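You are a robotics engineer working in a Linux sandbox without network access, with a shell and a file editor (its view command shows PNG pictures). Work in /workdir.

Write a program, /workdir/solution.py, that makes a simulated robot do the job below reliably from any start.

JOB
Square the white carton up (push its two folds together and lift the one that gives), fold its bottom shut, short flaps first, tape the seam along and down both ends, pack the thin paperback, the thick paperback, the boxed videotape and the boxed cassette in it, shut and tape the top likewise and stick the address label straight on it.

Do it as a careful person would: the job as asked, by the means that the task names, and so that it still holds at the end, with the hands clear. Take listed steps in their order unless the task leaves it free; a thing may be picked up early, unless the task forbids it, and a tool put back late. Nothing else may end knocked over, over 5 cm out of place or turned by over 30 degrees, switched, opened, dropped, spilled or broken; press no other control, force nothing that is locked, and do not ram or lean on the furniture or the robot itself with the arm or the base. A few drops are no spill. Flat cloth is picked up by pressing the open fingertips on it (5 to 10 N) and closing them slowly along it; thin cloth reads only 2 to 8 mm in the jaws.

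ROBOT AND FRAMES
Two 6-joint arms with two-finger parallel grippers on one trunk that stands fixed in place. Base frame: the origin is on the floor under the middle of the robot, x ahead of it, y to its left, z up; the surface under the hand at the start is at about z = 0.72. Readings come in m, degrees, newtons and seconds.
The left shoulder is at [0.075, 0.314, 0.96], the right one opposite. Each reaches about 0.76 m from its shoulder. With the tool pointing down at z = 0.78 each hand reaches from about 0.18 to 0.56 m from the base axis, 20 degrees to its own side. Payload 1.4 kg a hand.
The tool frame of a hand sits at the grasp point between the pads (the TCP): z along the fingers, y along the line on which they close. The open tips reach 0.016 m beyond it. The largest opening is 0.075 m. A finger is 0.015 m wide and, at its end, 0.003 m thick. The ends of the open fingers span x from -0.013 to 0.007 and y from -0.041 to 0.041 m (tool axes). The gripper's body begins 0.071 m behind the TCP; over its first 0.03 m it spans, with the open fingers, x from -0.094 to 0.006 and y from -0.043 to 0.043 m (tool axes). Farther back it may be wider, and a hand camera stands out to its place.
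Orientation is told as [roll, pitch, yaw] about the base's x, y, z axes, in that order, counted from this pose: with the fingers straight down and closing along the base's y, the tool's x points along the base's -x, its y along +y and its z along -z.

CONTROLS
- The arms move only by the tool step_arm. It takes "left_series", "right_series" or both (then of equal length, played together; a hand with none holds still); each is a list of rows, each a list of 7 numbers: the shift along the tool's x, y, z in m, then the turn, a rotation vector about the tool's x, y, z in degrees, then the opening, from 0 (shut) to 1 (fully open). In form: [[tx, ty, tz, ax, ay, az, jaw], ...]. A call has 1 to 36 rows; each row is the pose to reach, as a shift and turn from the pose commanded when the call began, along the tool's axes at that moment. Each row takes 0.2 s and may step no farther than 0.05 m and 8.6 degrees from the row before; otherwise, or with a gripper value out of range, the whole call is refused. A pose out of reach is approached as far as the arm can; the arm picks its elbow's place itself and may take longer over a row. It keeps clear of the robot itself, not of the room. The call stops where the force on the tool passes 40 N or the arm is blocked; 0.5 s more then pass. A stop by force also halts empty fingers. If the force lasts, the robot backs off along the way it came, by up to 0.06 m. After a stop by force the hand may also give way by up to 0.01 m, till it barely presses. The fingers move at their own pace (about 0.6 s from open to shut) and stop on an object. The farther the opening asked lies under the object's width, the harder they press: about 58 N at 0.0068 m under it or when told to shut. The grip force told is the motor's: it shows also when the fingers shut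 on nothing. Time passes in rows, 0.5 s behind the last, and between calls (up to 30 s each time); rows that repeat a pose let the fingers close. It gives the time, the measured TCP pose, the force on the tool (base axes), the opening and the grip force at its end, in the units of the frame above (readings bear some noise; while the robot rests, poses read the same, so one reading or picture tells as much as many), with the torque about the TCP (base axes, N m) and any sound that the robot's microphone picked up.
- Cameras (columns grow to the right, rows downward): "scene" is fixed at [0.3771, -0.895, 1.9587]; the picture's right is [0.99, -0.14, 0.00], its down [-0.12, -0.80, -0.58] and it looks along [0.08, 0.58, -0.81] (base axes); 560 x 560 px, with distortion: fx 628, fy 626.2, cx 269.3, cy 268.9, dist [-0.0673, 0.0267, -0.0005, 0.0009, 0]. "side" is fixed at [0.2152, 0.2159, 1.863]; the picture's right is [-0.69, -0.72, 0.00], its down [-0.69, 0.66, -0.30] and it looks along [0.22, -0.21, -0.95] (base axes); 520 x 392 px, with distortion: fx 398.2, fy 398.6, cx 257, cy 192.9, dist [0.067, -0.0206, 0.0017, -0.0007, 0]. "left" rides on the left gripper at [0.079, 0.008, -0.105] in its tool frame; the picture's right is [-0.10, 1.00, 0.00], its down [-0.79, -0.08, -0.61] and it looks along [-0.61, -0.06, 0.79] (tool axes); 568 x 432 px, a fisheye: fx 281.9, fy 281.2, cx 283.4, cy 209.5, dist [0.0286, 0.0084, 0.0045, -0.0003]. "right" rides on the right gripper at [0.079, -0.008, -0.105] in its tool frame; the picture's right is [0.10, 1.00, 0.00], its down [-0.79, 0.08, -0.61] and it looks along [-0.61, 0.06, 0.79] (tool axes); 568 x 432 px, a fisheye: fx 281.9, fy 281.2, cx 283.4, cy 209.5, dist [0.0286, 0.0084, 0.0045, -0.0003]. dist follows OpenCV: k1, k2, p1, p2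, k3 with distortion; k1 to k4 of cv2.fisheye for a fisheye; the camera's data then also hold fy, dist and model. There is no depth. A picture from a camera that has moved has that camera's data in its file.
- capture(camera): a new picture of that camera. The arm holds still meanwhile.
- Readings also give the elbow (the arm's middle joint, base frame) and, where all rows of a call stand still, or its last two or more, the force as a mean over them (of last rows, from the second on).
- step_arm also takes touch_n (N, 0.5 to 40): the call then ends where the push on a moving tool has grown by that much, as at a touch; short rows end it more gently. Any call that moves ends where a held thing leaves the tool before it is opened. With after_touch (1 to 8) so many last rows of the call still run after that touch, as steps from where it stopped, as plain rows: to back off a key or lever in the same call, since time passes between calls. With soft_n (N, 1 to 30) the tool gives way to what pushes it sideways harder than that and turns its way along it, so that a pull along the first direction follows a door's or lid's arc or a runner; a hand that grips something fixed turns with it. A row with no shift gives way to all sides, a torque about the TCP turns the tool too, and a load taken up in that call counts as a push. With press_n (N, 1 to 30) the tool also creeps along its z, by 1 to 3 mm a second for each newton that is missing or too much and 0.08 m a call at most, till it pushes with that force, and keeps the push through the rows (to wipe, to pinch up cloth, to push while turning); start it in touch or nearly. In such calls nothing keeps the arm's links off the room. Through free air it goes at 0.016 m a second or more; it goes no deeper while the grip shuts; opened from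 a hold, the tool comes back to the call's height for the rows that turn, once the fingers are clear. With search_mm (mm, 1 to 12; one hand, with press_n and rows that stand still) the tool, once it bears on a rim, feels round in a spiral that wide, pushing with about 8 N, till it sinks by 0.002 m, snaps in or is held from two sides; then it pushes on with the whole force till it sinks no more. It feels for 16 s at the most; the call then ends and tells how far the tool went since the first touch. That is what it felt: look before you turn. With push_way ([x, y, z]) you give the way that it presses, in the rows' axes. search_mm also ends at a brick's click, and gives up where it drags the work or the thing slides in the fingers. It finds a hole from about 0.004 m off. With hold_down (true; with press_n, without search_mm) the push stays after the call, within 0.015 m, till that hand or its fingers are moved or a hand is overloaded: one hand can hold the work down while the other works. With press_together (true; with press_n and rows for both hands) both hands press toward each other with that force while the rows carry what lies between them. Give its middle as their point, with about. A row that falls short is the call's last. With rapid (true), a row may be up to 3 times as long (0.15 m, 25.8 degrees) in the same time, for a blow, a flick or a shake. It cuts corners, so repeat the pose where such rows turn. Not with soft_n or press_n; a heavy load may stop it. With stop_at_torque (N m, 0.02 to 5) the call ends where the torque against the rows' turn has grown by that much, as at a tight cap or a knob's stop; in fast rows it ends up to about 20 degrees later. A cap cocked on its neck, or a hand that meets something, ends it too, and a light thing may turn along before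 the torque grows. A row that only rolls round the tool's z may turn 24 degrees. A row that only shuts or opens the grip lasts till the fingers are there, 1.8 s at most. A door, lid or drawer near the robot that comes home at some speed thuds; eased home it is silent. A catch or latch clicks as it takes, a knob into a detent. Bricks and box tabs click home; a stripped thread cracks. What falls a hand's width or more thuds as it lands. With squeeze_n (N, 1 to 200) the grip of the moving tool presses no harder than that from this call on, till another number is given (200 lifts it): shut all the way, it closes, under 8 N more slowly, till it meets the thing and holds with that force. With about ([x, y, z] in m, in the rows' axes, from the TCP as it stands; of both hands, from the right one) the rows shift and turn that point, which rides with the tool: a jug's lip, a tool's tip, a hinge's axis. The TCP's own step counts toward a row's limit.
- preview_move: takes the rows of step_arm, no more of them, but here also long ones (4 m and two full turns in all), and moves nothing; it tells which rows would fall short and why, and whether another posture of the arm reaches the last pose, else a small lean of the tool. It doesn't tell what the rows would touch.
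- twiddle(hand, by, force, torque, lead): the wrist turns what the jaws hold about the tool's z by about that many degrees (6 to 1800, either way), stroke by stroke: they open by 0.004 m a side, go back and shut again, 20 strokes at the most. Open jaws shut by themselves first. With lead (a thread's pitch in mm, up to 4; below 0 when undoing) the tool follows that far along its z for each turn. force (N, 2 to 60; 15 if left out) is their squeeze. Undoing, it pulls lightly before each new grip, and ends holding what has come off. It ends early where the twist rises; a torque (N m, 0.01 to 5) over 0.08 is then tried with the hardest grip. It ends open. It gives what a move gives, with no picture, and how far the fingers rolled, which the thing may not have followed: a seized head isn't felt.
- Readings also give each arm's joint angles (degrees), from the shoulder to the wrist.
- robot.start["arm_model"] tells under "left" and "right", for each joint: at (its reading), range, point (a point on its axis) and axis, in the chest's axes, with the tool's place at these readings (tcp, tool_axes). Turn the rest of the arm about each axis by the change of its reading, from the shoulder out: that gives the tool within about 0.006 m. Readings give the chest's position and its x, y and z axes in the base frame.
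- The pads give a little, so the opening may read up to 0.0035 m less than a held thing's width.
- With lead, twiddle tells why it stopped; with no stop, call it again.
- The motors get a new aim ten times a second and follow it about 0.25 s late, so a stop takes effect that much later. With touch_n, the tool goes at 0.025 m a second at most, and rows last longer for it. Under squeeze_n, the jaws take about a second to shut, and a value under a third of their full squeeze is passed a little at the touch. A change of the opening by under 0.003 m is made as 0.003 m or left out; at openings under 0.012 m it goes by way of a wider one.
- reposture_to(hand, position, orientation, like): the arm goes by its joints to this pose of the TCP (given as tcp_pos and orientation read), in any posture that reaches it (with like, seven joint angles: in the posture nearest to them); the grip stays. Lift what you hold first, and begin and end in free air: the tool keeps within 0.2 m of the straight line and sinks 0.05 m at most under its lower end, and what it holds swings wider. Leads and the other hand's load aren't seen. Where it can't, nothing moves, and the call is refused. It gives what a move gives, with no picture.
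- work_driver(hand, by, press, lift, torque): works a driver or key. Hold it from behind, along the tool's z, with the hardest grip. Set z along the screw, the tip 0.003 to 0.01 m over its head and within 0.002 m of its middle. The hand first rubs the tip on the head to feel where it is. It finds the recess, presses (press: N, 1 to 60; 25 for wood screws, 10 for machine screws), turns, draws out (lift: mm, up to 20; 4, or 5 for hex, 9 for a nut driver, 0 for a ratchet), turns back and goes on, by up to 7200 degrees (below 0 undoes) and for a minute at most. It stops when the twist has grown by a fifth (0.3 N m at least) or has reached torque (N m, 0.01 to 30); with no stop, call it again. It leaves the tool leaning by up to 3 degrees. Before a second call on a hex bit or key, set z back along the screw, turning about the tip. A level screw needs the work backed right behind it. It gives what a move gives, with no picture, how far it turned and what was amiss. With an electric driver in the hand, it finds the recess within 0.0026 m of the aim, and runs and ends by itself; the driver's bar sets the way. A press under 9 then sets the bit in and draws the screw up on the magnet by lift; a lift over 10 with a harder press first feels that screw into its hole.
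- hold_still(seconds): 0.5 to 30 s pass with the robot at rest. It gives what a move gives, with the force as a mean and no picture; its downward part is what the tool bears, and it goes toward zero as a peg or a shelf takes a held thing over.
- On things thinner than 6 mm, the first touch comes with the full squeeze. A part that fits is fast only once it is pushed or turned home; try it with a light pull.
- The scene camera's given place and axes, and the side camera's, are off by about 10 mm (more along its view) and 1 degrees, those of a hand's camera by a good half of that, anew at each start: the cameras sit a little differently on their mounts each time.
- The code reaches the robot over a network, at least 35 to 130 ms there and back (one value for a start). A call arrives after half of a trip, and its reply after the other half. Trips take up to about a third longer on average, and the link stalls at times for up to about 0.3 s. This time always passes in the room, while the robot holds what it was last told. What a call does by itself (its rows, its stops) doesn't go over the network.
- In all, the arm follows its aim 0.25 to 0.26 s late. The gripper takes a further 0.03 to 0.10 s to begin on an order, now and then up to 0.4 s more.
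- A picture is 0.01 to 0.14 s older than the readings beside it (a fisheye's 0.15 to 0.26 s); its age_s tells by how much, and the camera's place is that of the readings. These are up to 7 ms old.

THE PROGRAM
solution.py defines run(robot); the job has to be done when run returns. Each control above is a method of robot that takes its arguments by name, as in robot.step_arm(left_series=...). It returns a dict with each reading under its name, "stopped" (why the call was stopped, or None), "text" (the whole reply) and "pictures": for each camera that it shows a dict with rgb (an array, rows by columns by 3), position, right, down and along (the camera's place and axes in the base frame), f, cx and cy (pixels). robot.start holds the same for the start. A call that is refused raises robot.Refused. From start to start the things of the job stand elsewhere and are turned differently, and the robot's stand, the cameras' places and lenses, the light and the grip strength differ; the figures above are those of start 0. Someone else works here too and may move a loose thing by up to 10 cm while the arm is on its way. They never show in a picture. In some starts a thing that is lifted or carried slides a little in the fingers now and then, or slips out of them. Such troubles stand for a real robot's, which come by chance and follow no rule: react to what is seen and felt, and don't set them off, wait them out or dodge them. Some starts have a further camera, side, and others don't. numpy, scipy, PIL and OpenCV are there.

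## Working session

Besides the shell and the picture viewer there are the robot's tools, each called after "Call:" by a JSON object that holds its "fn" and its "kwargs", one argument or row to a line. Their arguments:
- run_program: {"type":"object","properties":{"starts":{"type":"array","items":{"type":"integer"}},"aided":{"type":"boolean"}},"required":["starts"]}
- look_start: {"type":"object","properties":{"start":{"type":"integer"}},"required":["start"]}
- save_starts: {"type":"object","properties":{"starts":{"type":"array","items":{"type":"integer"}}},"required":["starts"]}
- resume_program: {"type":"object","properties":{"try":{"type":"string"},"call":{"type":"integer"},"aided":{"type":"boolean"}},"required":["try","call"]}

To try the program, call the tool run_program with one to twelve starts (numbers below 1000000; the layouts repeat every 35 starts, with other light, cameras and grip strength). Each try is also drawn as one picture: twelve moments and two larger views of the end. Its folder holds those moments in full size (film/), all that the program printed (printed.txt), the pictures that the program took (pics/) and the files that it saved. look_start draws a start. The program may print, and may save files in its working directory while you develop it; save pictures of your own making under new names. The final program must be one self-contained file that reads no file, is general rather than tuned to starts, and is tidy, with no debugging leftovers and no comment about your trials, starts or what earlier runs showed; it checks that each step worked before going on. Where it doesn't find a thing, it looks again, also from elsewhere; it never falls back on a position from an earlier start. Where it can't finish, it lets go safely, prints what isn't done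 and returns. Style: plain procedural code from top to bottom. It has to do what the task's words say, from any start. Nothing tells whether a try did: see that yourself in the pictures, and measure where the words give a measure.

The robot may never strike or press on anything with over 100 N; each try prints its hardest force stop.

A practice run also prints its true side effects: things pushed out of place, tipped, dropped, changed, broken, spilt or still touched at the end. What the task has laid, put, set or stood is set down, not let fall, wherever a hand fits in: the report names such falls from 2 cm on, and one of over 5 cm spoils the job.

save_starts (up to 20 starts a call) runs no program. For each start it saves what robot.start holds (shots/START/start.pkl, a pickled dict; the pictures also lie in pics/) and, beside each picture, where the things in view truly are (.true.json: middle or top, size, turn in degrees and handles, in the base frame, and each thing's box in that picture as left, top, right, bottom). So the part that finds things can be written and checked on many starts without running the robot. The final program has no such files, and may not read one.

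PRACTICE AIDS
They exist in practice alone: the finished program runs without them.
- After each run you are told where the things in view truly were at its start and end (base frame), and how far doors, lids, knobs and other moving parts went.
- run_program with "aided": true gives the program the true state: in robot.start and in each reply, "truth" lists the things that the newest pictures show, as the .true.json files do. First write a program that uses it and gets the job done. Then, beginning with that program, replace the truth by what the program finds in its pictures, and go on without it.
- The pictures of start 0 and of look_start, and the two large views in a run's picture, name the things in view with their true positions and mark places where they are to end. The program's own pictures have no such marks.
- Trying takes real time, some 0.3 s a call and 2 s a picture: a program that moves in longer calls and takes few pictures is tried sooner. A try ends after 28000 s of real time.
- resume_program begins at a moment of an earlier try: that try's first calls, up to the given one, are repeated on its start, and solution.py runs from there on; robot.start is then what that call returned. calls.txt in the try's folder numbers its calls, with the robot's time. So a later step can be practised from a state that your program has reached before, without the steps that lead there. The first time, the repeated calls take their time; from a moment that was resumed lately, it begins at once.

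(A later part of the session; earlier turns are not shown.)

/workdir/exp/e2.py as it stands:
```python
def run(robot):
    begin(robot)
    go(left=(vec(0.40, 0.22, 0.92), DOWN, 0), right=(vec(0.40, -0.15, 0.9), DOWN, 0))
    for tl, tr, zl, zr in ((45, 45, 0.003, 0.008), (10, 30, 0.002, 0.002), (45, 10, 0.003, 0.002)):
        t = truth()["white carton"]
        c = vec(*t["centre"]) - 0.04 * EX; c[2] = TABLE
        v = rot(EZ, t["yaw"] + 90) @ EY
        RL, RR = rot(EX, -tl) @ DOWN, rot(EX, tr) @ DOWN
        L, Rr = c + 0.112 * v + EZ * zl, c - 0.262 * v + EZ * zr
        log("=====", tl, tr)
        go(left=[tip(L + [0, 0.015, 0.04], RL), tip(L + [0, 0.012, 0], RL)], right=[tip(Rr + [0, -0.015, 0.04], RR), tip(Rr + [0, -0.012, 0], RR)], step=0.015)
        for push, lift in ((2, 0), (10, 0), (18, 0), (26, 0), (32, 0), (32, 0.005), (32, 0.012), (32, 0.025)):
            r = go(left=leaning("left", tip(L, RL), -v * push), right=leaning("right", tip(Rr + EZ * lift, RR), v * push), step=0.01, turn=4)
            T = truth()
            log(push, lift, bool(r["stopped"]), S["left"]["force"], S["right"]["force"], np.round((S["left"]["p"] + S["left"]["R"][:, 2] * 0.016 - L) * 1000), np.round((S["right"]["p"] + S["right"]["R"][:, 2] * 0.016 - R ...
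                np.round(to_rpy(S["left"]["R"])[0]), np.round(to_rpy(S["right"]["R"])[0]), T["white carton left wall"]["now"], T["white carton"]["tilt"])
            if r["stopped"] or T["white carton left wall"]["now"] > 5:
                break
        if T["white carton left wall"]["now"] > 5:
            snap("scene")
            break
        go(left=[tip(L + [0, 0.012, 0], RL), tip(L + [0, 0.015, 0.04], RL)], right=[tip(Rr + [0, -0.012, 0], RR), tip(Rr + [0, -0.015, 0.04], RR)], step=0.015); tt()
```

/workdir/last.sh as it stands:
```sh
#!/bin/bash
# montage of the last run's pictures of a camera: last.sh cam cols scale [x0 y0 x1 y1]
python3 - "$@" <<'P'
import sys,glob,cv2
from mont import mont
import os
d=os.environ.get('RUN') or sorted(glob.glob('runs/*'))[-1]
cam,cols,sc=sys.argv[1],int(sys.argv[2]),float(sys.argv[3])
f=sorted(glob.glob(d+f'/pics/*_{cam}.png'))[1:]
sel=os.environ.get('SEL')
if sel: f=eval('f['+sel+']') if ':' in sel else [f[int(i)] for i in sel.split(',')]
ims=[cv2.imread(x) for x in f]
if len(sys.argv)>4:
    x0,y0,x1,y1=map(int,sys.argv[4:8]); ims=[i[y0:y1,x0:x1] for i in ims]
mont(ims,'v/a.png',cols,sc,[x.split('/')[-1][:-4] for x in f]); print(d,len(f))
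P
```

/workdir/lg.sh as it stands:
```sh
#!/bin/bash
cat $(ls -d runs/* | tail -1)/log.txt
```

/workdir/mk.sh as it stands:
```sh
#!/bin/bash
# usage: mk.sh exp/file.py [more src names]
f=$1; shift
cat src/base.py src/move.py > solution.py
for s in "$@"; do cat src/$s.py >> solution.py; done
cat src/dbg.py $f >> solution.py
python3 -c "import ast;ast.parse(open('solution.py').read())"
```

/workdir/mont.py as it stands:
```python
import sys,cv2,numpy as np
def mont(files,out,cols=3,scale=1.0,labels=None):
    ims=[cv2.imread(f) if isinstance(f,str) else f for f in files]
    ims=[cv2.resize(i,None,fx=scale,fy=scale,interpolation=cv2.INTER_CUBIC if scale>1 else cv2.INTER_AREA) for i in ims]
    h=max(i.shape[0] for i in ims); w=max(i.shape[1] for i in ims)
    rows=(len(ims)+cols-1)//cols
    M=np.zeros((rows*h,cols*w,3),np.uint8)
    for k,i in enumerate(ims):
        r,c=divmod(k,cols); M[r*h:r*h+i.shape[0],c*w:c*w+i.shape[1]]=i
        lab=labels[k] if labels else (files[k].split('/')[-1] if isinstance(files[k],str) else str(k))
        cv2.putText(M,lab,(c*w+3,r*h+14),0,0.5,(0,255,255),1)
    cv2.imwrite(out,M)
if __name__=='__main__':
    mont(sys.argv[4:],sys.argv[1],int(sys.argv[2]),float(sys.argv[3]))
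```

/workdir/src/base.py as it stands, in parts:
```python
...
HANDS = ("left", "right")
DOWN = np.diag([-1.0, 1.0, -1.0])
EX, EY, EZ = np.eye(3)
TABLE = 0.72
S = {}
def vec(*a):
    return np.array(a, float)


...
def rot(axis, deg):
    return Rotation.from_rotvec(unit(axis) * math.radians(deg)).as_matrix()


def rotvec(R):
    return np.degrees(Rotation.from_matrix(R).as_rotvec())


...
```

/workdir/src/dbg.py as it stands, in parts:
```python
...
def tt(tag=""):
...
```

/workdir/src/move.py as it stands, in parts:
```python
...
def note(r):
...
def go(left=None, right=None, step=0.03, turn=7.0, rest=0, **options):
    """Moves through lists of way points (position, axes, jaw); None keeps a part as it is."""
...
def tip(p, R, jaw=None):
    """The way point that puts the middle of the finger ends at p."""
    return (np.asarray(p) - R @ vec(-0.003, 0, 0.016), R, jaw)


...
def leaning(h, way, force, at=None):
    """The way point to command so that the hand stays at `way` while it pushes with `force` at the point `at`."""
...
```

```bash
cd /workdir; sed -i 's/for tl, tr, zl, zr in .*/for tl, tr, zl, zr in ((30, 30, 0.001, 0.007), (30, 30, 0.003, 0.009), (30, 30, 0.000, 0.005)):/; s/((2, 0), (10, 0), (18, 0), (26, 0), (32, 0), (32, 0.005), (32, 0.012), (32, 0.025))/((2, 0), (8, 0), (15, 0), (22, 0), (30, 0), (30, 0.005), (30, 0.012), (30, 0.025))/' exp/e2.py; ./mk.sh exp/e2.py
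```

```text
(no output)
```

Call:
{"fn": "run_program", "kwargs": {
  "starts": [8],
  "aided": true
}}

```text
start 8: the program ran to its end; ended at 18 s after 10 calls; force stops 9, the hardest at 58 N; side effects: post novel is still touched; picture: runs/010_start8/film.png
truly, at the start (base frame, m): white carton middle [0.406, 0.115, 0.722], turned -94.0 degrees; thin paperback middle [0.517, 0.347, 0.782], turned 143.0 degrees; white carton inside top [0.349, 0.119, 0.798], turned -94.0 degrees; thick paperback middle [0.472, 0.381, 0.783], turned 143.0 degrees; boxed videotape middle [0.424, 0.416, 0.78], turned 143.0 degrees; boxed cassette middle [0.382, 0.448, 0.763], turned 143.0 degrees; address label middle [0.395, -0.394, 0.803], turned -92.0 degrees; label feeder middle [0.42, -0.395, 0.765], turned -92.0 degrees; blue tape gun middle [0.463, -0.254, 0.757], turned 0.0 degrees; taping board middle [0.462, -0.328, 0.724], turned -92.0 degrees; white carton right wall middle [0.394, -0.07, 0.724], turned to 2.0 degrees (shut 90.0, open 0.0); white carton right top flap middle [0.492, -0.076, 0.724], turned to -0.0 degrees (shut 90.0, open 0.0); white carton right bottom flap middle [0.297, -0.063, 0.724], turned to -0.0 degrees (shut 90.0, open 0.0); white carton back wall middle [0.397, -0.035, 0.731], turned to 178.0 degrees (shut 90.0, open 0.0); white carton back top flap middle [0.498, -0.041, 0.731], turned to 0.0 degrees (shut 90.0, open 0.0); white carton back bottom flap middle [0.295, -0.028, 0.731], turned to 0.0 degrees (shut 90.0, open 0.0)
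truly, at the end (base frame, m): white carton middle [0.406, 0.115, 0.722], turned -94.0 degrees; thin paperback middle [0.525, 0.336, 0.792], turned 112.0 degrees; white carton inside top [0.349, 0.119, 0.798], turned -94.0 degrees; thick paperback middle [0.473, 0.375, 0.783], turned -28.0 degrees; boxed videotape middle [0.425, 0.409, 0.78], turned 107.0 degrees; boxed cassette middle [0.382, 0.439, 0.763], turned 107.0 degrees; address label middle [0.395, -0.394, 0.803], turned -92.0 degrees; white carton left wall middle [0.409, 0.15, 0.728], turned to 2.0 degrees (shut 90.0, open 0.0); white carton right wall middle [0.394, -0.07, 0.724], turned to 2.0 degrees (shut 90.0, open 0.0); white carton right bottom flap middle [0.297, -0.063, 0.724], turned to -0.0 degrees (shut 90.0, open 0.0); white carton left bottom flap middle [0.311, 0.156, 0.728], turned to 0.0 degrees (shut 90.0, open 0.0); white carton back wall middle [0.397, -0.035, 0.731], turned to 178.0 degrees (shut 90.0, open 0.0); white carton back bottom flap middle [0.295, -0.028, 0.731], turned to 0.0 degrees (shut 90.0, open 0.0); white carton front bottom flap middle [0.305, 0.122, 0.722], turned to 0.0 degrees (shut 90.0, open 0.0); white carton left top flap middle [0.506, 0.144, 0.728], turned to 0.0 degrees (shut 90.0, open 0.0); blue tape gun middle [0.463, -0.254, 0.757], turned 0.0 degrees
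truly, parts that move: white carton right wall turns from 90 (shut) to 0 (open) degrees: 2 at the start, 2 to 2 on the way, 2 at the end; white carton right top flap turns from 90 (shut) to 0 (open) degrees: -0 at the start, -0 to -0 on the way, -0 at the end; white carton right bottom flap turns from 90 (shut) to 0 (open) degrees: -0 at the start, -0 to -0 on the way, -0 at the end; white carton back wall turns from 90 (shut) to 0 (open) degrees: 178 at the start, 178 to 178 on the way, 178 at the end; white carton back top flap turns from 90 (shut) to 0 (open) degrees: 0 at the start, 0 to 0 on the way, 0 at the end; white carton back bottom flap turns from 90 (shut) to 0 (open) degrees: 0 at the start, 0 to 0 on the way, 0 at the end; white carton left wall turns from 90 (shut) to 0 (open) degrees: 2 at the start, 2 to 2 on the way, 2 at the end; white carton left bottom flap turns from 90 (shut) to 0 (open) degrees: 0 at the start, 0 to 0 on the way, 0 at the end
```

```bash
cd /workdir; ./lg.sh
```

```text
===== 30 30
2 0 True [-4.1  3.  15.5] [ 0.7  0.7 -2.9] [10. -7. 67.] [ -8. -13.  24.] -38.0 28.0 2.0 0
   T : C[0.406, 0.115, 0.722] yaw -94.0 tilt 0; lw=2 rw=2 rb=-0 lb=0 bw=178 bb=0 fb=0 lt=0
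===== 30 30
2 0 True [-7.4  9.  20.3] [ 2.1  0.8 -2.8] [ 17. -13.  62.] [ -5. -11.  23.] -41.0 29.0 2.0 0
   T : C[0.406, 0.115, 0.722] yaw -94.0 tilt 0; lw=2 rw=2 rb=-0 lb=0 bw=178 bb=0 fb=0 lt=0
===== 30 30
2 0 True [-3.1  4.  14.1] [ 3.4  0.7 -2.5] [ 16. -23.  70.] [ -4. -10.  24.] -45.0 29.0 2.0 0
   T : C[0.406, 0.115, 0.722] yaw -94.0 tilt 0; lw=2 rw=2 rb=-0 lb=0 bw=178 bb=0 fb=0 lt=0
```

```bash
cd /workdir; python3 - <<'E'
s=open('exp/e2.py').read()
s=s.replace('''    go(left=(vec(0.40, 0.22, 0.92), DOWN, 0), right=(vec(0.40, -0.15, 0.9), DOWN, 0))
''','''    go(left=(vec(0.495, 0.12, 0.86), DOWN, 0), right=(vec(0.495, -0.10, 0.86), DOWN, 0))
    pl, pr = vec(0.495, 0.12, 0.737), vec(0.495, -0.10, 0.741)
    go(left=(pl,), right=(pr,), step=0.02, rest=1)
    d = vec(-0.085, 0.04, 0)
    go(left=[(pl + d,), (pl + d + [0, 0, 0.06],)], right=[(pr + d,), (pr + d + [0, 0, 0.06],)], step=0.015, rest=1); tt()
''')
open('exp/e2.py','w').write(s)
E
./mk.sh exp/e2.py
```

```text
(no output)
```

Call:
{"fn": "run_program", "kwargs": {
  "starts": [9],
  "aided": true
}}

```text
start 9: the program ran to its end; ended at 42 s after 32 calls; force stops 0; side effects: post carton is still touched; post carton right is still touched; post carton back is still touched; post carton left is still touched; picture: runs/011_start9/film.png
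truly, at the start (base frame, m): white carton middle [0.495, 0.045, 0.722], turned -90.0 degrees; thin paperback middle [0.639, 0.417, 0.782], turned -132.0 degrees; white carton inside top [0.437, 0.045, 0.798], turned -90.0 degrees; thick paperback middle [0.601, 0.375, 0.783], turned -132.0 degrees; boxed videotape middle [0.561, 0.331, 0.78], turned -132.0 degrees; boxed cassette middle [0.525, 0.292, 0.763], turned -132.0 degrees; address label middle [0.445, -0.448, 0.803], turned -90.0 degrees; white carton back bottom flap middle [0.393, -0.105, 0.731], turned to 0.0 degrees (shut 90.0, open 0.0); white carton front bottom flap middle [0.393, 0.045, 0.722], turned to 0.0 degrees (shut 90.0, open 0.0); white carton left bottom flap middle [0.397, 0.08, 0.728], turned to 0.0 degrees (shut 90.0, open 0.0); white carton back wall middle [0.494, -0.105, 0.731], turned to 178.0 degrees (shut 90.0, open 0.0); white carton left wall middle [0.495, 0.08, 0.728], turned to 2.0 degrees (shut 90.0, open 0.0); white carton back top flap middle [0.596, -0.105, 0.731], turned to 0.0 degrees (shut 90.0, open 0.0); white carton front top flap middle [0.596, 0.045, 0.722], turned to 0.0 degrees (shut 90.0, open 0.0); white carton left top flap middle [0.592, 0.08, 0.728], turned to 0.0 degrees (shut 90.0, open 0.0); blue tape gun middle [0.508, -0.306, 0.757], turned 2.0 degrees
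truly, at the end (base frame, m): white carton middle [0.429, 0.047, 0.722], turned -86.0 degrees; thin paperback middle [0.639, 0.417, 0.782], turned -132.0 degrees; white carton inside top [0.372, 0.043, 0.799], turned -86.0 degrees; thick paperback middle [0.601, 0.375, 0.783], turned -132.0 degrees; boxed videotape middle [0.561, 0.331, 0.78], turned -132.0 degrees; boxed cassette middle [0.525, 0.292, 0.763], turned -132.0 degrees; address label middle [0.445, -0.448, 0.803], turned -90.0 degrees; white carton left wall middle [0.427, 0.082, 0.733], turned to 5.9 degrees (shut 90.0, open 0.0); white carton right wall middle [0.442, -0.138, 0.729], turned to 5.9 degrees (shut 90.0, open 0.0); white carton left bottom flap middle [0.329, 0.076, 0.733], turned to 0.0 degrees (shut 90.0, open 0.0); white carton right bottom flap middle [0.345, -0.144, 0.73], turned to 0.2 degrees (shut 90.0, open 0.0); white carton back wall middle [0.439, -0.102, 0.741], turned to 174.1 degrees (shut 90.0, open 0.0); white carton front bottom flap middle [0.328, 0.04, 0.722], turned to 0.1 degrees (shut 90.0, open 0.0); white carton back bottom flap middle [0.338, -0.109, 0.741], turned to 0.0 degrees (shut 90.0, open 0.0); blue tape gun middle [0.508, -0.306, 0.757], turned 2.0 degrees; white carton left top flap middle [0.524, 0.089, 0.733], turned to 0.0 degrees (shut 90.0, open 0.0)
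truly, parts that move: white carton back bottom flap turns from 90 (shut) to 0 (open) degrees: 0 at the start, 0 to 0 on the way, 0 at the end; white carton front bottom flap turns from 90 (shut) to 0 (open) degrees: 0 at the start, 0 to 0.1 on the way, 0.1 at the end; white carton left bottom flap turns from 90 (shut) to 0 (open) degrees: 0 at the start, 0 to 0 on the way, 0 at the end; white carton back wall turns from 90 (shut) to 0 (open) degrees: 178 at the start, 174.1 to 178 on the way, 174.1 at the end; white carton left wall turns from 90 (shut) to 0 (open) degrees: 2 at the start, 2 to 5.9 on the way, 5.9 at the end; white carton back top flap turns from 90 (shut) to 0 (open) degrees: 0 at the start, 0 to 0 on the way, 0 at the end; white carton front top flap turns from 90 (shut) to 0 (open) degrees: 0 at the start, 0 to 0.1 on the way, 0.1 at the end; white carton left top flap turns from 90 (shut) to 0 (open) degrees: 0 at the start, 0 to 0 on the way, 0 at the end
```

```bash
cd /workdir; ./lg.sh
```

```text
   T : C[0.42, 0.08, 0.722] yaw -88.0 tilt 0; bw=178 lw=2 bb=0 lb=0 lt=0 bt=0 fb=0.1 ft=0
===== 30 30
2 0 False [1.7 0.5 0.4] [-1.9 -0.4  0.7] [-4. -2.  1.] [-6.  2.  1.] -30.0 30.0 2.0 0
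8 0 False [-2.2  5.5  0.8] [-3.5 -6.1  2.3] [-3. -4.  2.] [-4.  4.  2.] -31.0 31.0 2.0 0
15 0 False [-0.4 12.  -0.8] [ -0.5 -12.7   1.8] [-3. -6.  2.] [-5.  6.  2.] -31.0 31.0 2.0 0
22 0 False [-0.4 20.  -0.4] [  1.1 -19.9  -0.5] [-3. -8.  3.] [-5.  7.  3.] -32.0 31.0 2.0 0
30 0 False [-5.1 26.7  1. ] [ -1.9 -28.4   0.3] [ -2. -10.   4.] [-5.  9.  3.] -32.0 32.0 2.0 0
30 0.005 False [-3.6 -0.4  1.2] [ 0.9  1.  -3.1] [ -5. -51.  32.] [-12.  53.  35.] -45.0 44.0 2.0 0
30 0.012 False [-2.4  0.2  2.3] [ 3.5 -0.1 -3.4] [ -5. -60.  42.] [-10.  62.  52.] -48.0 48.0 2.0 0
30 0.025 False [-2.   0.4  1.2] [ 0.2 -0.1 -3.3] [ -5. -61.  42.] [-10.  61.  65.] -48.0 48.0 2.0 0
   T : C[0.425, 0.042, 0.722] yaw -86.0 tilt 0; bb=0 bw=178 lw=2 lb=0 bt=0 fb=0.1 lt=0
===== 30 30
2 0 False [-4.2  0.7  2.5] [ 1.3 -1.4  0.1] [-4. -1.  3.] [-5.  3.  2.] -31.0 30.0 2.0 0
8 0 False [-2.5  0.1  2.1] [-0.5 -1.2  0. ] [ -1. -14.  10.] [-6. 16.  8.] -34.0 34.0 2.0 0
15 0 False [-3.6  0.7  2.3] [ 2.3 -0.4 -0.6] [  0. -29.  18.] [-7. 32. 18.] -38.0 39.0 2.0 0
22 0 False [-0.3  0.7  1. ] [-3.8 -1.3  2.7] [  1. -44.  29.] [-10.  45.  28.] -43.0 43.0 2.0 0
30 0 False [-2.   1.1  0.4] [ 1.6 -0.5 -0.7] [  1. -59.  41.] [-14.  62.  41.] -48.0 48.0 2.0 0
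30 0.005 False [ 0.4  0.1 -0.3] [ 4.1 -1.9 -3.4] [  1. -60.  42.] [-15.  63.  45.] -48.0 48.0 2.0 0
30 0.012 False [-1.4  0.4  0. ] [ 1.5 -0.5 -3.4] [  1. -60.  42.] [-15.  64.  52.] -48.0 48.0 2.0 0
30 0.025 False [-0.2 -0.6 -0.4] [-0.2 -0.5 -2.9] [  1. -60.  42.] [-15.  64.  65.] -48.0 48.0 2.0 0
   T : C[0.427, 0.044, 0.722] yaw -86.0 tilt 0; lw=2 lb=0 bw=178 bb=0 fb=0.1 lt=0 bt=0
===== 30 30
2 0 False [-2.7  1.1  2.1] [ 3.4 -1.2 -1. ] [-4. -3.  3.] [-7.  2.  1.] -31.0 31.0 2.0 0
8 0 False [-4.4  5.2  3.7] [ 3.1 -8.2 -0.4] [-2. -5.  3.] [-7.  5.  1.] -31.0 31.0 2.0 0
15 0 False [-4.6 12.9  1.3] [ -0.2 -12.3  -0.2] [-2. -7.  4.] [-4.  7.  4.] -32.0 31.0 2.6 0
22 0 False [-4.1 18.4  0.5] [  3.6 -20.1  -0.8] [-2. -8.  4.] [-6.  9.  3.] -32.0 32.0 2.2 0
30 0 False [ 1.1 25.5 -1.7] [  4.8 -26.7   0.1] [ -2. -11.   5.] [-5. 11.  4.] -32.0 32.0 2.4 0
30 0.005 False [ 2.1 25.7 -2. ] [  2.7 -26.2  -3. ] [ -3. -11.   5.] [-5. 11.  6.] -32.0 32.0 2.9 0
30 0.012 False [ 1.9 24.7 -1.9] [  3.8 -25.7  -1.6] [ -3. -11.   5.] [-4. 11. 13.] -32.0 32.0 5.9 0
```

```bash
cd /workdir; cat > src/dbg.py <<'E'


# ---------------------------------------------------------------- debugging
import pickle as _pickle, base64 as _b64, zlib as _zlib
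np.set_printoptions(precision=4, suppress=True, linewidth=200)
_shots = [0]
_RESUME = None


def log(*a):
    with open("log.txt", "a") as f:
        print(*a, file=f)


def show(tag, hands=HANDS):
    r = S["last"]
    out = f"[{tag}] t={r.get('time')} {(r.get('stopped') or '')[:70]}"
    for h in hands:
        m = S[h]
        out += f"\n   {h[0]} p={m['p']} err={np.round((m['p'] - m['aim'][0]) * 1000)} rerr={np.round(rotvec(m['R'] @ m['aim'][1].T))} F={m['force']} w={m['width']} q={np.round(m['q'])}"
    log(out)


def snap(cam, tag=""):
    return S["robot"].capture(camera=cam)


def truth():
    return S["truth"]


def tt(tag=""):
    out = f"   T {tag} t={S['last'].get('time')}:"
    parts = []
    for n, t in truth().items():
        if not t.get("fresh"):
            continue
        if n == "white carton":
            out += f" C{t['centre']} yaw {t['yaw']} tilt {t['tilt']};"
        elif "now" in t:
            w = n.split()
            parts.append(f"{w[3][0]}{w[2][0]}={t['now']:g}")
    log(out, " ".join(sorted(parts)))


class _Proxy:
    def __init__(self, robot, n):
        self._r, self.n, self.start, self.Refused = robot, n, robot.start, robot.Refused

    def __getattr__(self, name):
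        f = getattr(self._r, name)

        def call(**kw):
            _save()
            r = f(**kw)
            self.n += 1
            _seen(r)
            if name == "capture":
                _pickle.dump(dict(r=r, state={h: dict(S[h]) for h in HANDS}), open(f"cap_{self.n:04d}_{kw['camera']}.pkl", "wb"))
            elif r.get("stopped") and "as much as was asked" not in r["stopped"]:
                log("   !! call", self.n, name, r["stopped"][:150])
            if "sound" in r.get("text", "") or "heard" in r.get("text", ""):
                log("   ~~ call", self.n, [l for l in r["text"].split("\n") if "sound" in l or "heard" in l])
            return r
        return call


def _seen(r):
    for t in S.setdefault("truth", {}).values():
        t["fresh"] = False
    for t in r.get("truth") or []:
        S["truth"][t["name"]] = dict(t, fresh=True)


def _save():
    st = {k: v for k, v in S.items() if k != "robot"}
    st["last"] = {k: v for k, v in st["last"].items() if k != "pictures"}
    with open("states.pkl", "ab") as f:
        _pickle.dump((S["robot"].n, st), f)


def mark(name):
    _save()
    log("#### mark", name, "call", S["robot"].n, "t", S["last"].get("time"))


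_begin = begin
def begin(robot):
    if _RESUME:
        n, st = _pickle.loads(_zlib.decompress(_b64.b64decode(_RESUME)))
        S.update(st)
        S["robot"] = _Proxy(robot, n)
        note(robot.start)
    else:
        _begin(_Proxy(robot, 0))
    _seen(robot.start)
    return S["robot"]
E
cat > mk.sh <<'E'
#!/bin/bash
# usage: [RES=run:call] mk.sh exp/file.py [more src names]
f=$1; shift
cat src/base.py src/move.py > solution.py
for s in "$@"; do cat src/$s.py >> solution.py; done
cat src/dbg.py >> solution.py
if [ -n "$RES" ]; then python3 - >> solution.py <<P
import pickle,glob,base64,zlib
run,call="$RES".split(':')
d=glob.glob('runs/'+run+'*')[0]; best=None
with open(d+'/states.pkl','rb') as f:
    while True:
        try: n,st=pickle.load(f)
        except EOFError: break
        if n==int(call) and (best is None or True): best=(n,st)
assert best
print('_RESUME = "%s"'%base64.b64encode(zlib.compress(pickle.dumps(best))).decode())
P
fi
cat $f >> solution.py
python3 -c "import ast;ast.parse(open('solution.py').read())"
E
cat > exp/e2.py <<'E'


def run(robot):
    robot = begin(robot)
    go(left=(vec(0.495, 0.12, 0.86), DOWN, 0), right=(vec(0.495, -0.10, 0.86), DOWN, 0))
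    pl, pr = vec(0.495, 0.12, 0.737), vec(0.495, -0.10, 0.741)
    go(left=(pl,), right=(pr,), step=0.02, rest=1)
    d = vec(-0.085, 0.04, 0)
    go(left=[(pl + d,), (pl + d + [0, 0, 0.06],)], right=[(pr + d,), (pr + d + [0, 0, 0.06],)], step=0.015, rest=1); tt()
    mark("slid")
    wall = lambda: truth()["white carton left wall"]["now"]
    for tl, tr, zl, zr, F in ((30, 30, 0.001, 0.007, 8), (30, 30, 0.001, 0.007, 15), (30, 30, 0.00, 0.005, 15), (30, 30, 0.001, 0.007, 22), (30, 30, 0.0, 0.005, 28)):
        t = truth()["white carton"]
        c = vec(*t["centre"]) - 0.01 * EX; c[2] = TABLE
        v = rot(EZ, t["yaw"] + 90) @ EY
        RL, RR = rot(EX, -tl) @ DOWN, rot(EX, tr) @ DOWN
        L, Rr = c + 0.110 * v + EZ * zl, c - 0.260 * v + EZ * zr
        log("=====", tl, tr, zl, zr, F)
        go(left=[tip(L + [0, 0.015, 0.04], RL), tip(L + [0, 0.012, 0], RL)], right=[tip(Rr + [0, -0.015, 0.04], RR), tip(Rr + [0, -0.012, 0], RR)], step=0.015)
        for push, lift in ((2, 0), (F, 0), (F, 0.007), (F, 0.014), (F, 0.025)):
            r = go(left=leaning("left", tip(L, RL), -v * push), right=leaning("right", tip(Rr + EZ * lift, RR), v * push), step=0.008, turn=3)
            log(push, lift, bool(r["stopped"]), S["left"]["force"], S["right"]["force"], np.round((S["left"]["p"] + S["left"]["R"][:, 2] * 0.016 - L) * 1000), np.round((S["right"]["p"] + S["right"]["R"][:, 2] * 0.016 - Rr) * 1000),
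                wall(), truth()["white carton"]["tilt"])
            if r["stopped"] or wall() > 8:
                break
        if wall() > 8:
            break
        go(left=[tip(L + [0, 0.012, 0], RL), tip(L + [0, 0.015, 0.04], RL)], right=[tip(Rr + [0, -0.012, 0], RR), tip(Rr + [0, -0.015, 0.04], RR)], step=0.015); tt()
    Rr[2] = TABLE + 0.003
    for a, F in ((15, 10), (25, 6), (40, 4), (60, 2), (80, 1), (100, 1), (120, 1)):
        ar = math.radians(a)
        rr = 0.15 - 0.02 * min(1, max(0, a - 25) / 40)
        p = Rr + v * (0.15 - rr * math.cos(ar)) + EZ * rr * math.sin(ar)
        go(left=leaning("left", tip(L, RL), -v * F), right=leaning("right", tip(p, RR), v * F), step=0.01, turn=3); show(a); tt()
        if a in (60, 120): snap("scene", a)
    go(right=tip(p + [0, -0.06, 0.01], RR), step=0.01); tt("released")
    go(right=tip(p + [0, -0.15, 0.03], RR), step=0.01); tt("released")
    note(robot.hold_still(seconds=5)); tt("later")
    snap("scene", "end")
    mark("end")
E
./mk.sh exp/e2.py
```

```text
(no output)
```

Call:
{"fn": "run_program", "kwargs": {
  "starts": [9],
  "aided": true
}}

```text
start 9: the program ran to its end; ended at 77 s after 51 calls; force stops 0; side effects: none; picture: runs/012_start9/film.png
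truly, at the start (base frame, m): white carton middle [0.495, 0.045, 0.722], turned -90.0 degrees; thin paperback middle [0.639, 0.417, 0.782], turned -132.0 degrees; white carton inside top [0.437, 0.045, 0.798], turned -90.0 degrees; thick paperback middle [0.601, 0.375, 0.783], turned -132.0 degrees; boxed videotape middle [0.561, 0.331, 0.78], turned -132.0 degrees; boxed cassette middle [0.525, 0.292, 0.763], turned -132.0 degrees; address label middle [0.445, -0.448, 0.803], turned -90.0 degrees; white carton back bottom flap middle [0.393, -0.105, 0.731], turned to 0.0 degrees (shut 90.0, open 0.0); white carton front bottom flap middle [0.393, 0.045, 0.722], turned to 0.0 degrees (shut 90.0, open 0.0); white carton left bottom flap middle [0.397, 0.08, 0.728], turned to 0.0 degrees (shut 90.0, open 0.0); white carton back wall middle [0.494, -0.105, 0.731], turned to 178.0 degrees (shut 90.0, open 0.0); white carton left wall middle [0.495, 0.08, 0.728], turned to 2.0 degrees (shut 90.0, open 0.0); white carton back top flap middle [0.596, -0.105, 0.731], turned to 0.0 degrees (shut 90.0, open 0.0); white carton front top flap middle [0.596, 0.045, 0.722], turned to 0.0 degrees (shut 90.0, open 0.0); white carton left top flap middle [0.592, 0.08, 0.728], turned to 0.0 degrees (shut 90.0, open 0.0); blue tape gun middle [0.508, -0.306, 0.757], turned 2.0 degrees
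truly, at the end (base frame, m): white carton middle [0.424, 0.017, 0.722], turned -88.0 degrees; thin paperback middle [0.639, 0.417, 0.782], turned -132.0 degrees; white carton inside top [0.367, 0.015, 0.798], turned -88.0 degrees; thick paperback middle [0.601, 0.375, 0.783], turned -132.0 degrees; boxed videotape middle [0.561, 0.331, 0.78], turned -132.0 degrees; boxed cassette middle [0.525, 0.292, 0.763], turned -132.0 degrees; address label middle [0.445, -0.448, 0.803], turned -90.0 degrees; white carton left wall middle [0.423, 0.052, 0.728], turned to 2.0 degrees (shut 90.0, open 0.0); white carton left bottom flap middle [0.325, 0.048, 0.728], turned to 0.1 degrees (shut 90.0, open 0.0); white carton left top flap middle [0.52, 0.056, 0.728], turned to -0.1 degrees (shut 90.0, open 0.0); white carton back wall middle [0.431, -0.133, 0.731], turned to 178.0 degrees (shut 90.0, open 0.0); white carton front bottom flap middle [0.323, 0.013, 0.722], turned to 0.0 degrees (shut 90.0, open 0.0); white carton back bottom flap middle [0.329, -0.137, 0.731], turned to 0.2 degrees (shut 90.0, open 0.0); white carton front top flap middle [0.526, 0.021, 0.722], turned to 0.5 degrees (shut 90.0, open 0.0); white carton back top flap middle [0.532, -0.128, 0.731], turned to 0.1 degrees (shut 90.0, open 0.0); blue tape gun middle [0.511, -0.301, 0.757], turned -1.0 degrees
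truly, parts that move: white carton back bottom flap turns from 90 (shut) to 0 (open) degrees: 0 at the start, 0 to 0.2 on the way, 0.2 at the end; white carton front bottom flap turns from 90 (shut) to 0 (open) degrees: 0 at the start, 0 to 0.1 on the way, 0 at the end; white carton left bottom flap turns from 90 (shut) to 0 (open) degrees: 0 at the start, 0 to 0.1 on the way, 0.1 at the end; white carton back wall turns from 90 (shut) to 0 (open) degrees: 178 at the start, 178 to 178 on the way, 178 at the end; white carton left wall turns from 90 (shut) to 0 (open) degrees: 2 at the start, 2 to 2 on the way, 2 at the end; white carton back top flap turns from 90 (shut) to 0 (open) degrees: 0 at the start, 0 to 0.1 on the way, 0.1 at the end; white carton front top flap turns from 90 (shut) to 0 (open) degrees: 0 at the start, 0 to 0.5 on the way, 0.5 at the end; white carton left top flap turns from 90 (shut) to 0 (open) degrees: 0 at the start, -0.1 to 0 on the way, -0.1 at the end
```

```bash
cd /workdir; ./lg.sh; ./last.sh scene 3 1.2 100 100 450 450
```

```text
   T  t=9.2: C[0.421, 0.08, 0.722] yaw -89.0 tilt 0; bb=0 bf=0.1 bl=0 tb=0 tf=0 tl=0 wb=178 wl=2
#### mark slid call 3 t 9.2
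===== 30 30 0.001 0.007 8
2 0 False [ 2.2  2.5 -0.8] [-0.9 -2.1  2.2] [-4. -2.  1.] [-3.  1.  2.] 2.0 0
8 0 False [-4.   6.5  2.1] [-3.7 -8.2  2.5] [-3. -3.  2.] [-3.  3.  1.] 2.0 0
8 0.007 False [-3.8  0.   0.7] [ 3.8 -0.4 -2.9] [ -4. -12.   6.] [-3. 14. 10.] 2.0 1
8 0.014 False [1.4 1.8 0.9] [ 0.5 -0.1 -3.7] [ -4. -16.   8.] [-4. 18. 19.] 2.0 2
8 0.025 False [0.5 1.1 0.3] [-0.2  0.2 -2.9] [ -4. -16.   8.] [-3. 17. 30.] 2.0 2
   T  t=19.1: C[0.421, 0.066, 0.722] yaw -88.0 tilt 0; bb=0 bf=0.1 bl=0 tb=0 tf=0 tl=0 wb=178 wl=2
===== 30 30 0.001 0.007 15
2 0 False [ 0.   1.6 -0.1] [ 4.  -2.5 -1.1] [-5. -2.  2.] [-5.  1.  1.] 2.0 0
15 0 False [-2.2 13.9  1.1] [  0.5 -14.5   1.4] [-5. -5.  3.] [-4.  5.  2.] 2.0 0
15 0.007 False [-2.  14.3  0.6] [  4.8 -14.6  -3. ] [-5. -5.  3.] [-2.  5.  6.] 2.0 1
15 0.014 False [-0.9 12.9  0.1] [  2.5 -13.6  -2.6] [-5. -5.  3.] [-3.  5. 13.] 2.0 2
15 0.025 False [-0.3 12.9  0.3] [  3.6 -12.7  -2.9] [-5. -5.  3.] [-3.  6. 25.] 2.0 4
   T  t=28.0: C[0.423, 0.065, 0.722] yaw -89.0 tilt 0; bb=0.1 bf=0 bl=0 tb=0 tf=0.2 tl=0 wb=178 wl=2
===== 30 30 0.0 0.005 15
2 0 False [-1.8  2.2  2. ] [-3.4 -0.8  1.6] [-4. -2.  3.] [-4.  1.  2.] 2.0 0
15 0 False [-4.5 14.3  0.5] [ -2.9 -13.4   1.3] [-3. -5.  4.] [-4.  5.  3.] 2.0 0
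15 0.007 False [-0.2 14.5  0.1] [  1.9 -15.   -3.8] [-3. -5.  4.] [-3.  5.  6.] 2.0 0
15 0.014 False [-0.7 12.4  0.5] [  1.8 -13.8  -2.7] [-3. -5.  4.] [-2.  5. 13.] 2.0 1
15 0.025 False [-1.1 11.9 -0.5] [  1.  -12.9  -2.6] [-3. -5.  4.] [-2.  5. 24.] 2.0 3
   T  t=36.8: C[0.424, 0.064, 0.722] yaw -89.0 tilt 0; bb=0.2 bf=0 bl=0 tb=0.1 tf=0.5 tl=-0.1 wb=178 wl=2
===== 30 30 0.001 0.007 22
2 0 False [-4.6  1.7  2.2] [ 2.4 -2.6  0. ] [-3. -2.  2.] [-5.  1.  1.] 2.0 0
22 0 False [-4.3  0.1  3.4] [-0.8 -0.6 -0.4] [ -3. -45.  30.] [-9. 47. 28.] 2.0 0
22 0.007 False [-2.9  1.   1.9] [ 0.4 -1.1 -2.7] [ -3. -46.  30.] [-7. 48. 33.] 2.0 0
22 0.014 False [-2.7  0.4  1.5] [ 0.7  0.2 -3.1] [ -3. -46.  30.] [-7. 48. 39.] 2.0 0
22 0.025 False [-2.8  0.1  1.8] [ 0.5 -0.9 -3.2] [ -3. -46.  30.] [-8. 48. 51.] 2.0 0
   T  t=46.2: C[0.425, 0.044, 0.722] yaw -89.0 tilt 0; bb=0.2 bf=0 bl=0 tb=0.1 tl=-0.1 wb=178 wl=2
===== 30 30 0.0 0.005 28
2 0 False [-2.1  3.2  3.2] [-1.1 -3.6  6.1] [-4. -2.  2.] [-3.  2.  4.] 2.0 0
28 0 False [ 2.  -0.3 -0.5] [0.7 0.5 0.7] [ -7. -58.  38.] [-10.  60.  39.] 2.0 0
28 0.007 False [0.8 0.6 1.2] [ 4.8 -0.9 -3.1] [ -6. -59.  39.] [-9. 61. 43.] 2.0 0
28 0.014 False [-0.3  0.6  1.4] [ 2.1 -0.6 -3.2] [ -6. -59.  39.] [-9. 61. 50.] 2.0 0
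28 0.025 False [0.7 0.6 0.7] [ 3.3 -0.9 -2.8] [ -6. -59.  39.] [-10.  61.  61.] 2.0 0
   T  t=56.5: C[0.424, 0.017, 0.722] yaw -88.0 tilt 0; bb=0.2 bf=0 bl=0.1 tb=0.1 tl=-0.1 wb=178 wl=2
[15] t=58.1 
   l p=[0.4094 0.1434 0.7459] err=[-1.  3.  0.] rerr=[ 1. -0. -0.] F=[-0.4  1.4  2.6] w=0.0 q=[  9.  48. 102.  25.  55.  11.]
   r p=[ 0.4125 -0.2005  0.7849] err=[-2. -4. -2.] rerr=[-1.  0.  0.] F=[ 4.9 -1.3 -3.5] w=0.0 q=[ 0. 44. 98. 39. 54.  2.]
   T  t=58.1: C[0.424, 0.017, 0.722] yaw -88.0 tilt 0; bb=0.2 bf=0 bl=0.1 tb=0.1 tf=0.5 tl=-0.1 wb=178 wl=2
[25] t=59.0 
   l p=[0.4121 0.1471 0.7438] err=[ 2. -2.  3.] rerr=[-1. -0.  0.] F=[-4.9 -0.3  1.4] w=0.0 q=[  8.  48. 101.  24.  56.  11.]
   r p=[ 0.4164 -0.1957  0.8052] err=[ 1.  1. -2.] rerr=[ 1. -0.  0.] F=[ 0.7 -0.4 -2.1] w=0.0 q=[ 1. 41. 98. 41. 55.  2.]
   T  t=59.0: C[0.424, 0.017, 0.722] yaw -88.0 tilt 0; bb=0.2 bf=0 bl=0.1 tb=0.1 tf=0.5 tl=-0.1 wb=178 wl=2
[40] t=60.4 
   l p=[0.4112 0.1504 0.7407] err=[ 1. -3.  2.] rerr=[-1. -0.  0.] F=[-2.  -1.3  0.7] w=0.0 q=[  8.  48. 102.  25.  57.  10.]
   r p=[ 0.415  -0.1738  0.8307] err=[-0.  0. -2.] rerr=[ 1. -0.  0.] F=[ 0.4 -0.3 -2.5] w=0.0 q=[ 5. 37. 97. 43. 57.  6.]
   T  t=60.4: C[0.424, 0.017, 0.722] yaw -88.0 tilt 0; bb=0.2 bf=0 bl=0.1 tb=0.1 tf=0.5 tl=-0.1 wb=178 wl=2
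[60] t=62.1 
   l p=[0.4108 0.1555 0.7378] err=[ 1. -2.  2.] rerr=[-1.  0.  0.] F=[ 1.2 -0.8  0.8] w=0.0 q=[  8.  48. 102.  25.  58.  10.]
   r p=[ 0.4154 -0.1368  0.8509] err=[ 0. -1. -3.] rerr=[ 1. -0.  1.] F=[ 3.5  0.6 -2.3] w=0.0 q=[11. 35. 94. 44. 59. 12.]
   T  t=62.1: C[0.424, 0.017, 0.722] yaw -88.0 tilt 0; bb=0.2 bf=0 bl=0.1 tb=0.1 tf=0.5 tl=-0.1 wb=178 wl=2
[80] t=63.8 
   l p=[0.4097 0.1581 0.7363] err=[-0. -2.  1.] rerr=[-1.  0.  0.] F=[ 1.7 -0.7 -0.6] w=0.0 q=[  8.  48. 102.  25.  59.  10.]
   r p=[ 0.4121 -0.0953  0.8641] err=[-2. -1. -2.] rerr=[1. 0. 1.] F=[-0.5 -0.4 -3. ] w=0.0 q=[17. 35. 92. 44. 60. 19.]
   T  t=63.8: C[0.424, 0.017, 0.722] yaw -88.0 tilt 0; bb=0.2 bf=0 bl=0.1 tb=0.1 tf=0.5 tl=-0.1 wb=178 wl=2
[100] t=65.4 
   l p=[0.4095 0.1582 0.7362] err=[-1. -2.  1.] rerr=[-1.  0.  0.] F=[ 2.3 -0.2 -0.1] w=0.0 q=[  8.  48. 102.  25.  59.  10.]
   r p=[ 0.4117 -0.0495  0.8668] err=[-2. -0.  1.] rerr=[1. 0. 1.] F=[-6.1 -1.4 -0.3] w=0.0 q=[22. 37. 88. 43. 61. 25.]
   T  t=65.4: C[0.424, 0.017, 0.722] yaw -88.0 tilt 0; bb=0.2 bf=0 bl=0.1 tb=0.1 tf=0.5 tl=-0.1 wb=178 wl=2
[120] t=66.9 
   l p=[0.4095 0.1583 0.7362] err=[-1. -1.  1.] rerr=[-1.  0.  0.] F=[ 1.9  0.3 -0.1] w=0.0 q=[  8.  48. 102.  25.  59.  10.]
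   r p=[ 0.4098 -0.0074  0.8519] err=[-3. -1.  1.] rerr=[0. 1. 1.] F=[-5.6 -2.3  0.7] w=0.0 q=[28. 41. 84. 40. 62. 31.]
   T  t=66.9: C[0.424, 0.017, 0.722] yaw -88.0 tilt 0; bb=0.2 bf=0 bl=0.1 tb=0.1 tf=0.5 tl=-0.1 wb=178 wl=2
   T released t=69.0: C[0.424, 0.017, 0.722] yaw -88.0 tilt 0; bb=0.2 bf=0 bl=0.1 tb=0.1 tf=0.5 tl=-0.1 wb=178 wl=2
   T released t=71.6: C[0.424, 0.017, 0.722] yaw -88.0 tilt 0; bb=0.2 bf=0 bl=0.1 tb=0.1 tf=0.5 tl=-0.1 wb=178 wl=2
   T later t=77.2: C[0.424, 0.017, 0.722] yaw -88.0 tilt 0; bb=0.2 bf=0 bl=0.1 tb=0.1 tf=0.5 tl=-0.1 wb=178 wl=2
#### mark end call 51 t 77.2
runs/012_start9 3
```

View /workdir/v/a.png

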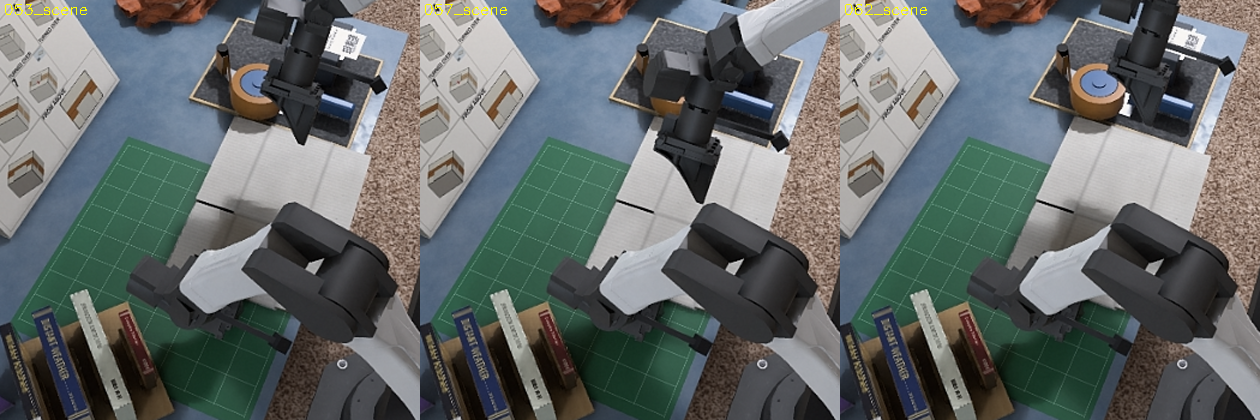

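```bash
cd /workdir; cat > exp/e2.py <<'E'


def run(robot):
    robot = begin(robot)
    wall = lambda: truth()["white carton left wall"]["now"]
    for tl, tr, F in ((30, 5, 12), (30, 5, 20), (30, 5, 30), (38, 5, 20), (38, 5, 30), (22, 5, 20), (22, 5, 30)):
        t = truth()["white carton"]
        c = vec(*t["centre"]) - 0.01 * EX; c[2] = TABLE
        v = rot(EZ, t["yaw"] + 90) @ EY
        RL, RR = rot(EX, -tl) @ DOWN, rot(EX, tr) @ DOWN
        L, Rr = c + 0.112 * v, c - 0.262 * v
        go(left=[tip(L + [0, 0.015, 0.04], RL), tip(L + [0, 0.012, -0.003], RL)], right=[tip(Rr + [0, -0.015, 0.04], RR), tip(Rr + [0, -0.012, 0], RR)], step=0.015)
        out = []
        for push, lift in ((2, 0), (F, 0), (F, 0.007), (F, 0.014), (F, 0.025)):
            r = go(left=leaning("left", tip(L, RL), -v * push - 3 * EZ), right=leaning("right", tip(Rr + EZ * lift, RR), v * push), step=0.008, turn=3)
            out.append((wall(), truth()["white carton"]["tilt"]))
            if push == 2: z = [(S[h]["p"] + S[h]["R"][:, 2] * 0.016)[2] - TABLE for h in HANDS]
            if r["stopped"]:
                break
        log(tl, tr, F, np.round(np.array(z) * 1000, 1), S["left"]["force"], S["right"]["force"], out)
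        go(left=leaning("left", tip(L, RL), -v * 2 - 3 * EZ), right=leaning("right", tip(Rr + EZ * 0.01, RR), v * 2), step=0.008, turn=3)
        go(left=[tip(L + [0, 0.012, 0], RL), tip(L + [0, 0.015, 0.04], RL)], right=[tip(Rr + [0, -0.012, 0], RR), tip(Rr + [0, -0.015, 0.04], RR)], step=0.015); tt()
E
RES=012:3 ./mk.sh exp/e2.py
```

```text
(no output)
```

Call:
{"fn": "resume_program", "kwargs": {
  "try": "012_start9",
  "call": 3,
  "aided": true
}}

```text
start 9: the program ran to its end; ended at 84 s after 48 calls; force stops 6, the hardest at 52 N; side effects: none; picture: runs/013_start9/film.png
truly, at the start (base frame, m): white carton middle [0.495, 0.045, 0.722], turned -90.0 degrees; thin paperback middle [0.639, 0.417, 0.782], turned -132.0 degrees; white carton inside top [0.437, 0.045, 0.798], turned -90.0 degrees; thick paperback middle [0.601, 0.375, 0.783], turned -132.0 degrees; boxed videotape middle [0.561, 0.331, 0.78], turned -132.0 degrees; boxed cassette middle [0.525, 0.292, 0.763], turned -132.0 degrees; address label middle [0.445, -0.448, 0.803], turned -90.0 degrees; white carton back bottom flap middle [0.393, -0.105, 0.731], turned to 0.0 degrees (shut 90.0, open 0.0); white carton front bottom flap middle [0.393, 0.045, 0.722], turned to 0.0 degrees (shut 90.0, open 0.0); white carton left bottom flap middle [0.397, 0.08, 0.728], turned to 0.0 degrees (shut 90.0, open 0.0); white carton back wall middle [0.494, -0.105, 0.731], turned to 178.0 degrees (shut 90.0, open 0.0); white carton left wall middle [0.495, 0.08, 0.728], turned to 2.0 degrees (shut 90.0, open 0.0); white carton back top flap middle [0.596, -0.105, 0.731], turned to 0.0 degrees (shut 90.0, open 0.0); white carton front top flap middle [0.596, 0.045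, 0.722], turned to 0.0 degrees (shut 90.0, open 0.0); white carton left top flap middle [0.592, 0.08, 0.728], turned to 0.0 degrees (shut 90.0, open 0.0); blue tape gun middle [0.508, -0.306, 0.757], turned 2.0 degrees
truly, at the end (base frame, m): white carton middle [0.419, 0.125, 0.722], turned -88.0 degrees; thin paperback middle [0.639, 0.417, 0.782], turned -131.0 degrees; white carton inside top [0.362, 0.124, 0.798], turned -88.0 degrees; thick paperback middle [0.602, 0.375, 0.783], turned -131.0 degrees; boxed videotape middle [0.562, 0.331, 0.78], turned -131.0 degrees; boxed cassette middle [0.524, 0.293, 0.763], turned -131.0 degrees; address label middle [0.445, -0.448, 0.803], turned -90.0 degrees; white carton left wall middle [0.418, 0.16, 0.728], turned to 2.0 degrees (shut 90.0, open 0.0); white carton right wall middle [0.424, -0.06, 0.724], turned to 2.0 degrees (shut 90.0, open 0.0); white carton left bottom flap middle [0.321, 0.158, 0.728], turned to 0.0 degrees (shut 90.0, open 0.0); white carton right bottom flap middle [0.327, -0.062, 0.724], turned to -0.0 degrees (shut 90.0, open 0.0); white carton back wall middle [0.423, -0.025, 0.731], turned to 178.0 degrees (shut 90.0, open 0.0); white carton left top flap middle [0.515, 0.163, 0.728], turned to 0.0 degrees (shut 90.0, open 0.0); white carton front bottom flap middle [0.318, 0.123, 0.722], turned to 0.1 degrees (shut 90.0, open 0.0); white carton back bottom flap middle [0.322, -0.027, 0.731], turned to 0.1 degrees (shut 90.0, open 0.0); white carton front top flap middle [0.52, 0.128, 0.722], turned to 0.1 degrees (shut 90.0, open 0.0)
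truly, parts that move: white carton back bottom flap turns from 90 (shut) to 0 (open) degrees: 0 at the start, 0 to 0.1 on the way, 0.1 at the end; white carton front bottom flap turns from 90 (shut) to 0 (open) degrees: 0 at the start, 0 to 0.1 on the way, 0.1 at the end; white carton left bottom flap turns from 90 (shut) to 0 (open) degrees: 0 at the start, 0 to 0 on the way, 0 at the end; white carton back wall turns from 90 (shut) to 0 (open) degrees: 178 at the start, 169.5 to 178 on the way, 178 at the end; white carton left wall turns from 90 (shut) to 0 (open) degrees: 2 at the start, 2 to 10.5 on the way, 2 at the end; white carton back top flap turns from 90 (shut) to 0 (open) degrees: 0 at the start, 0 to 0.1 on the way, 0.1 at the end; white carton front top flap turns from 90 (shut) to 0 (open) degrees: 0 at the start, 0 to 0.2 on the way, 0.1 at the end; white carton left top flap turns from 90 (shut) to 0 (open) degrees: 0 at the start, 0 to 0 on the way, 0 at the end
```

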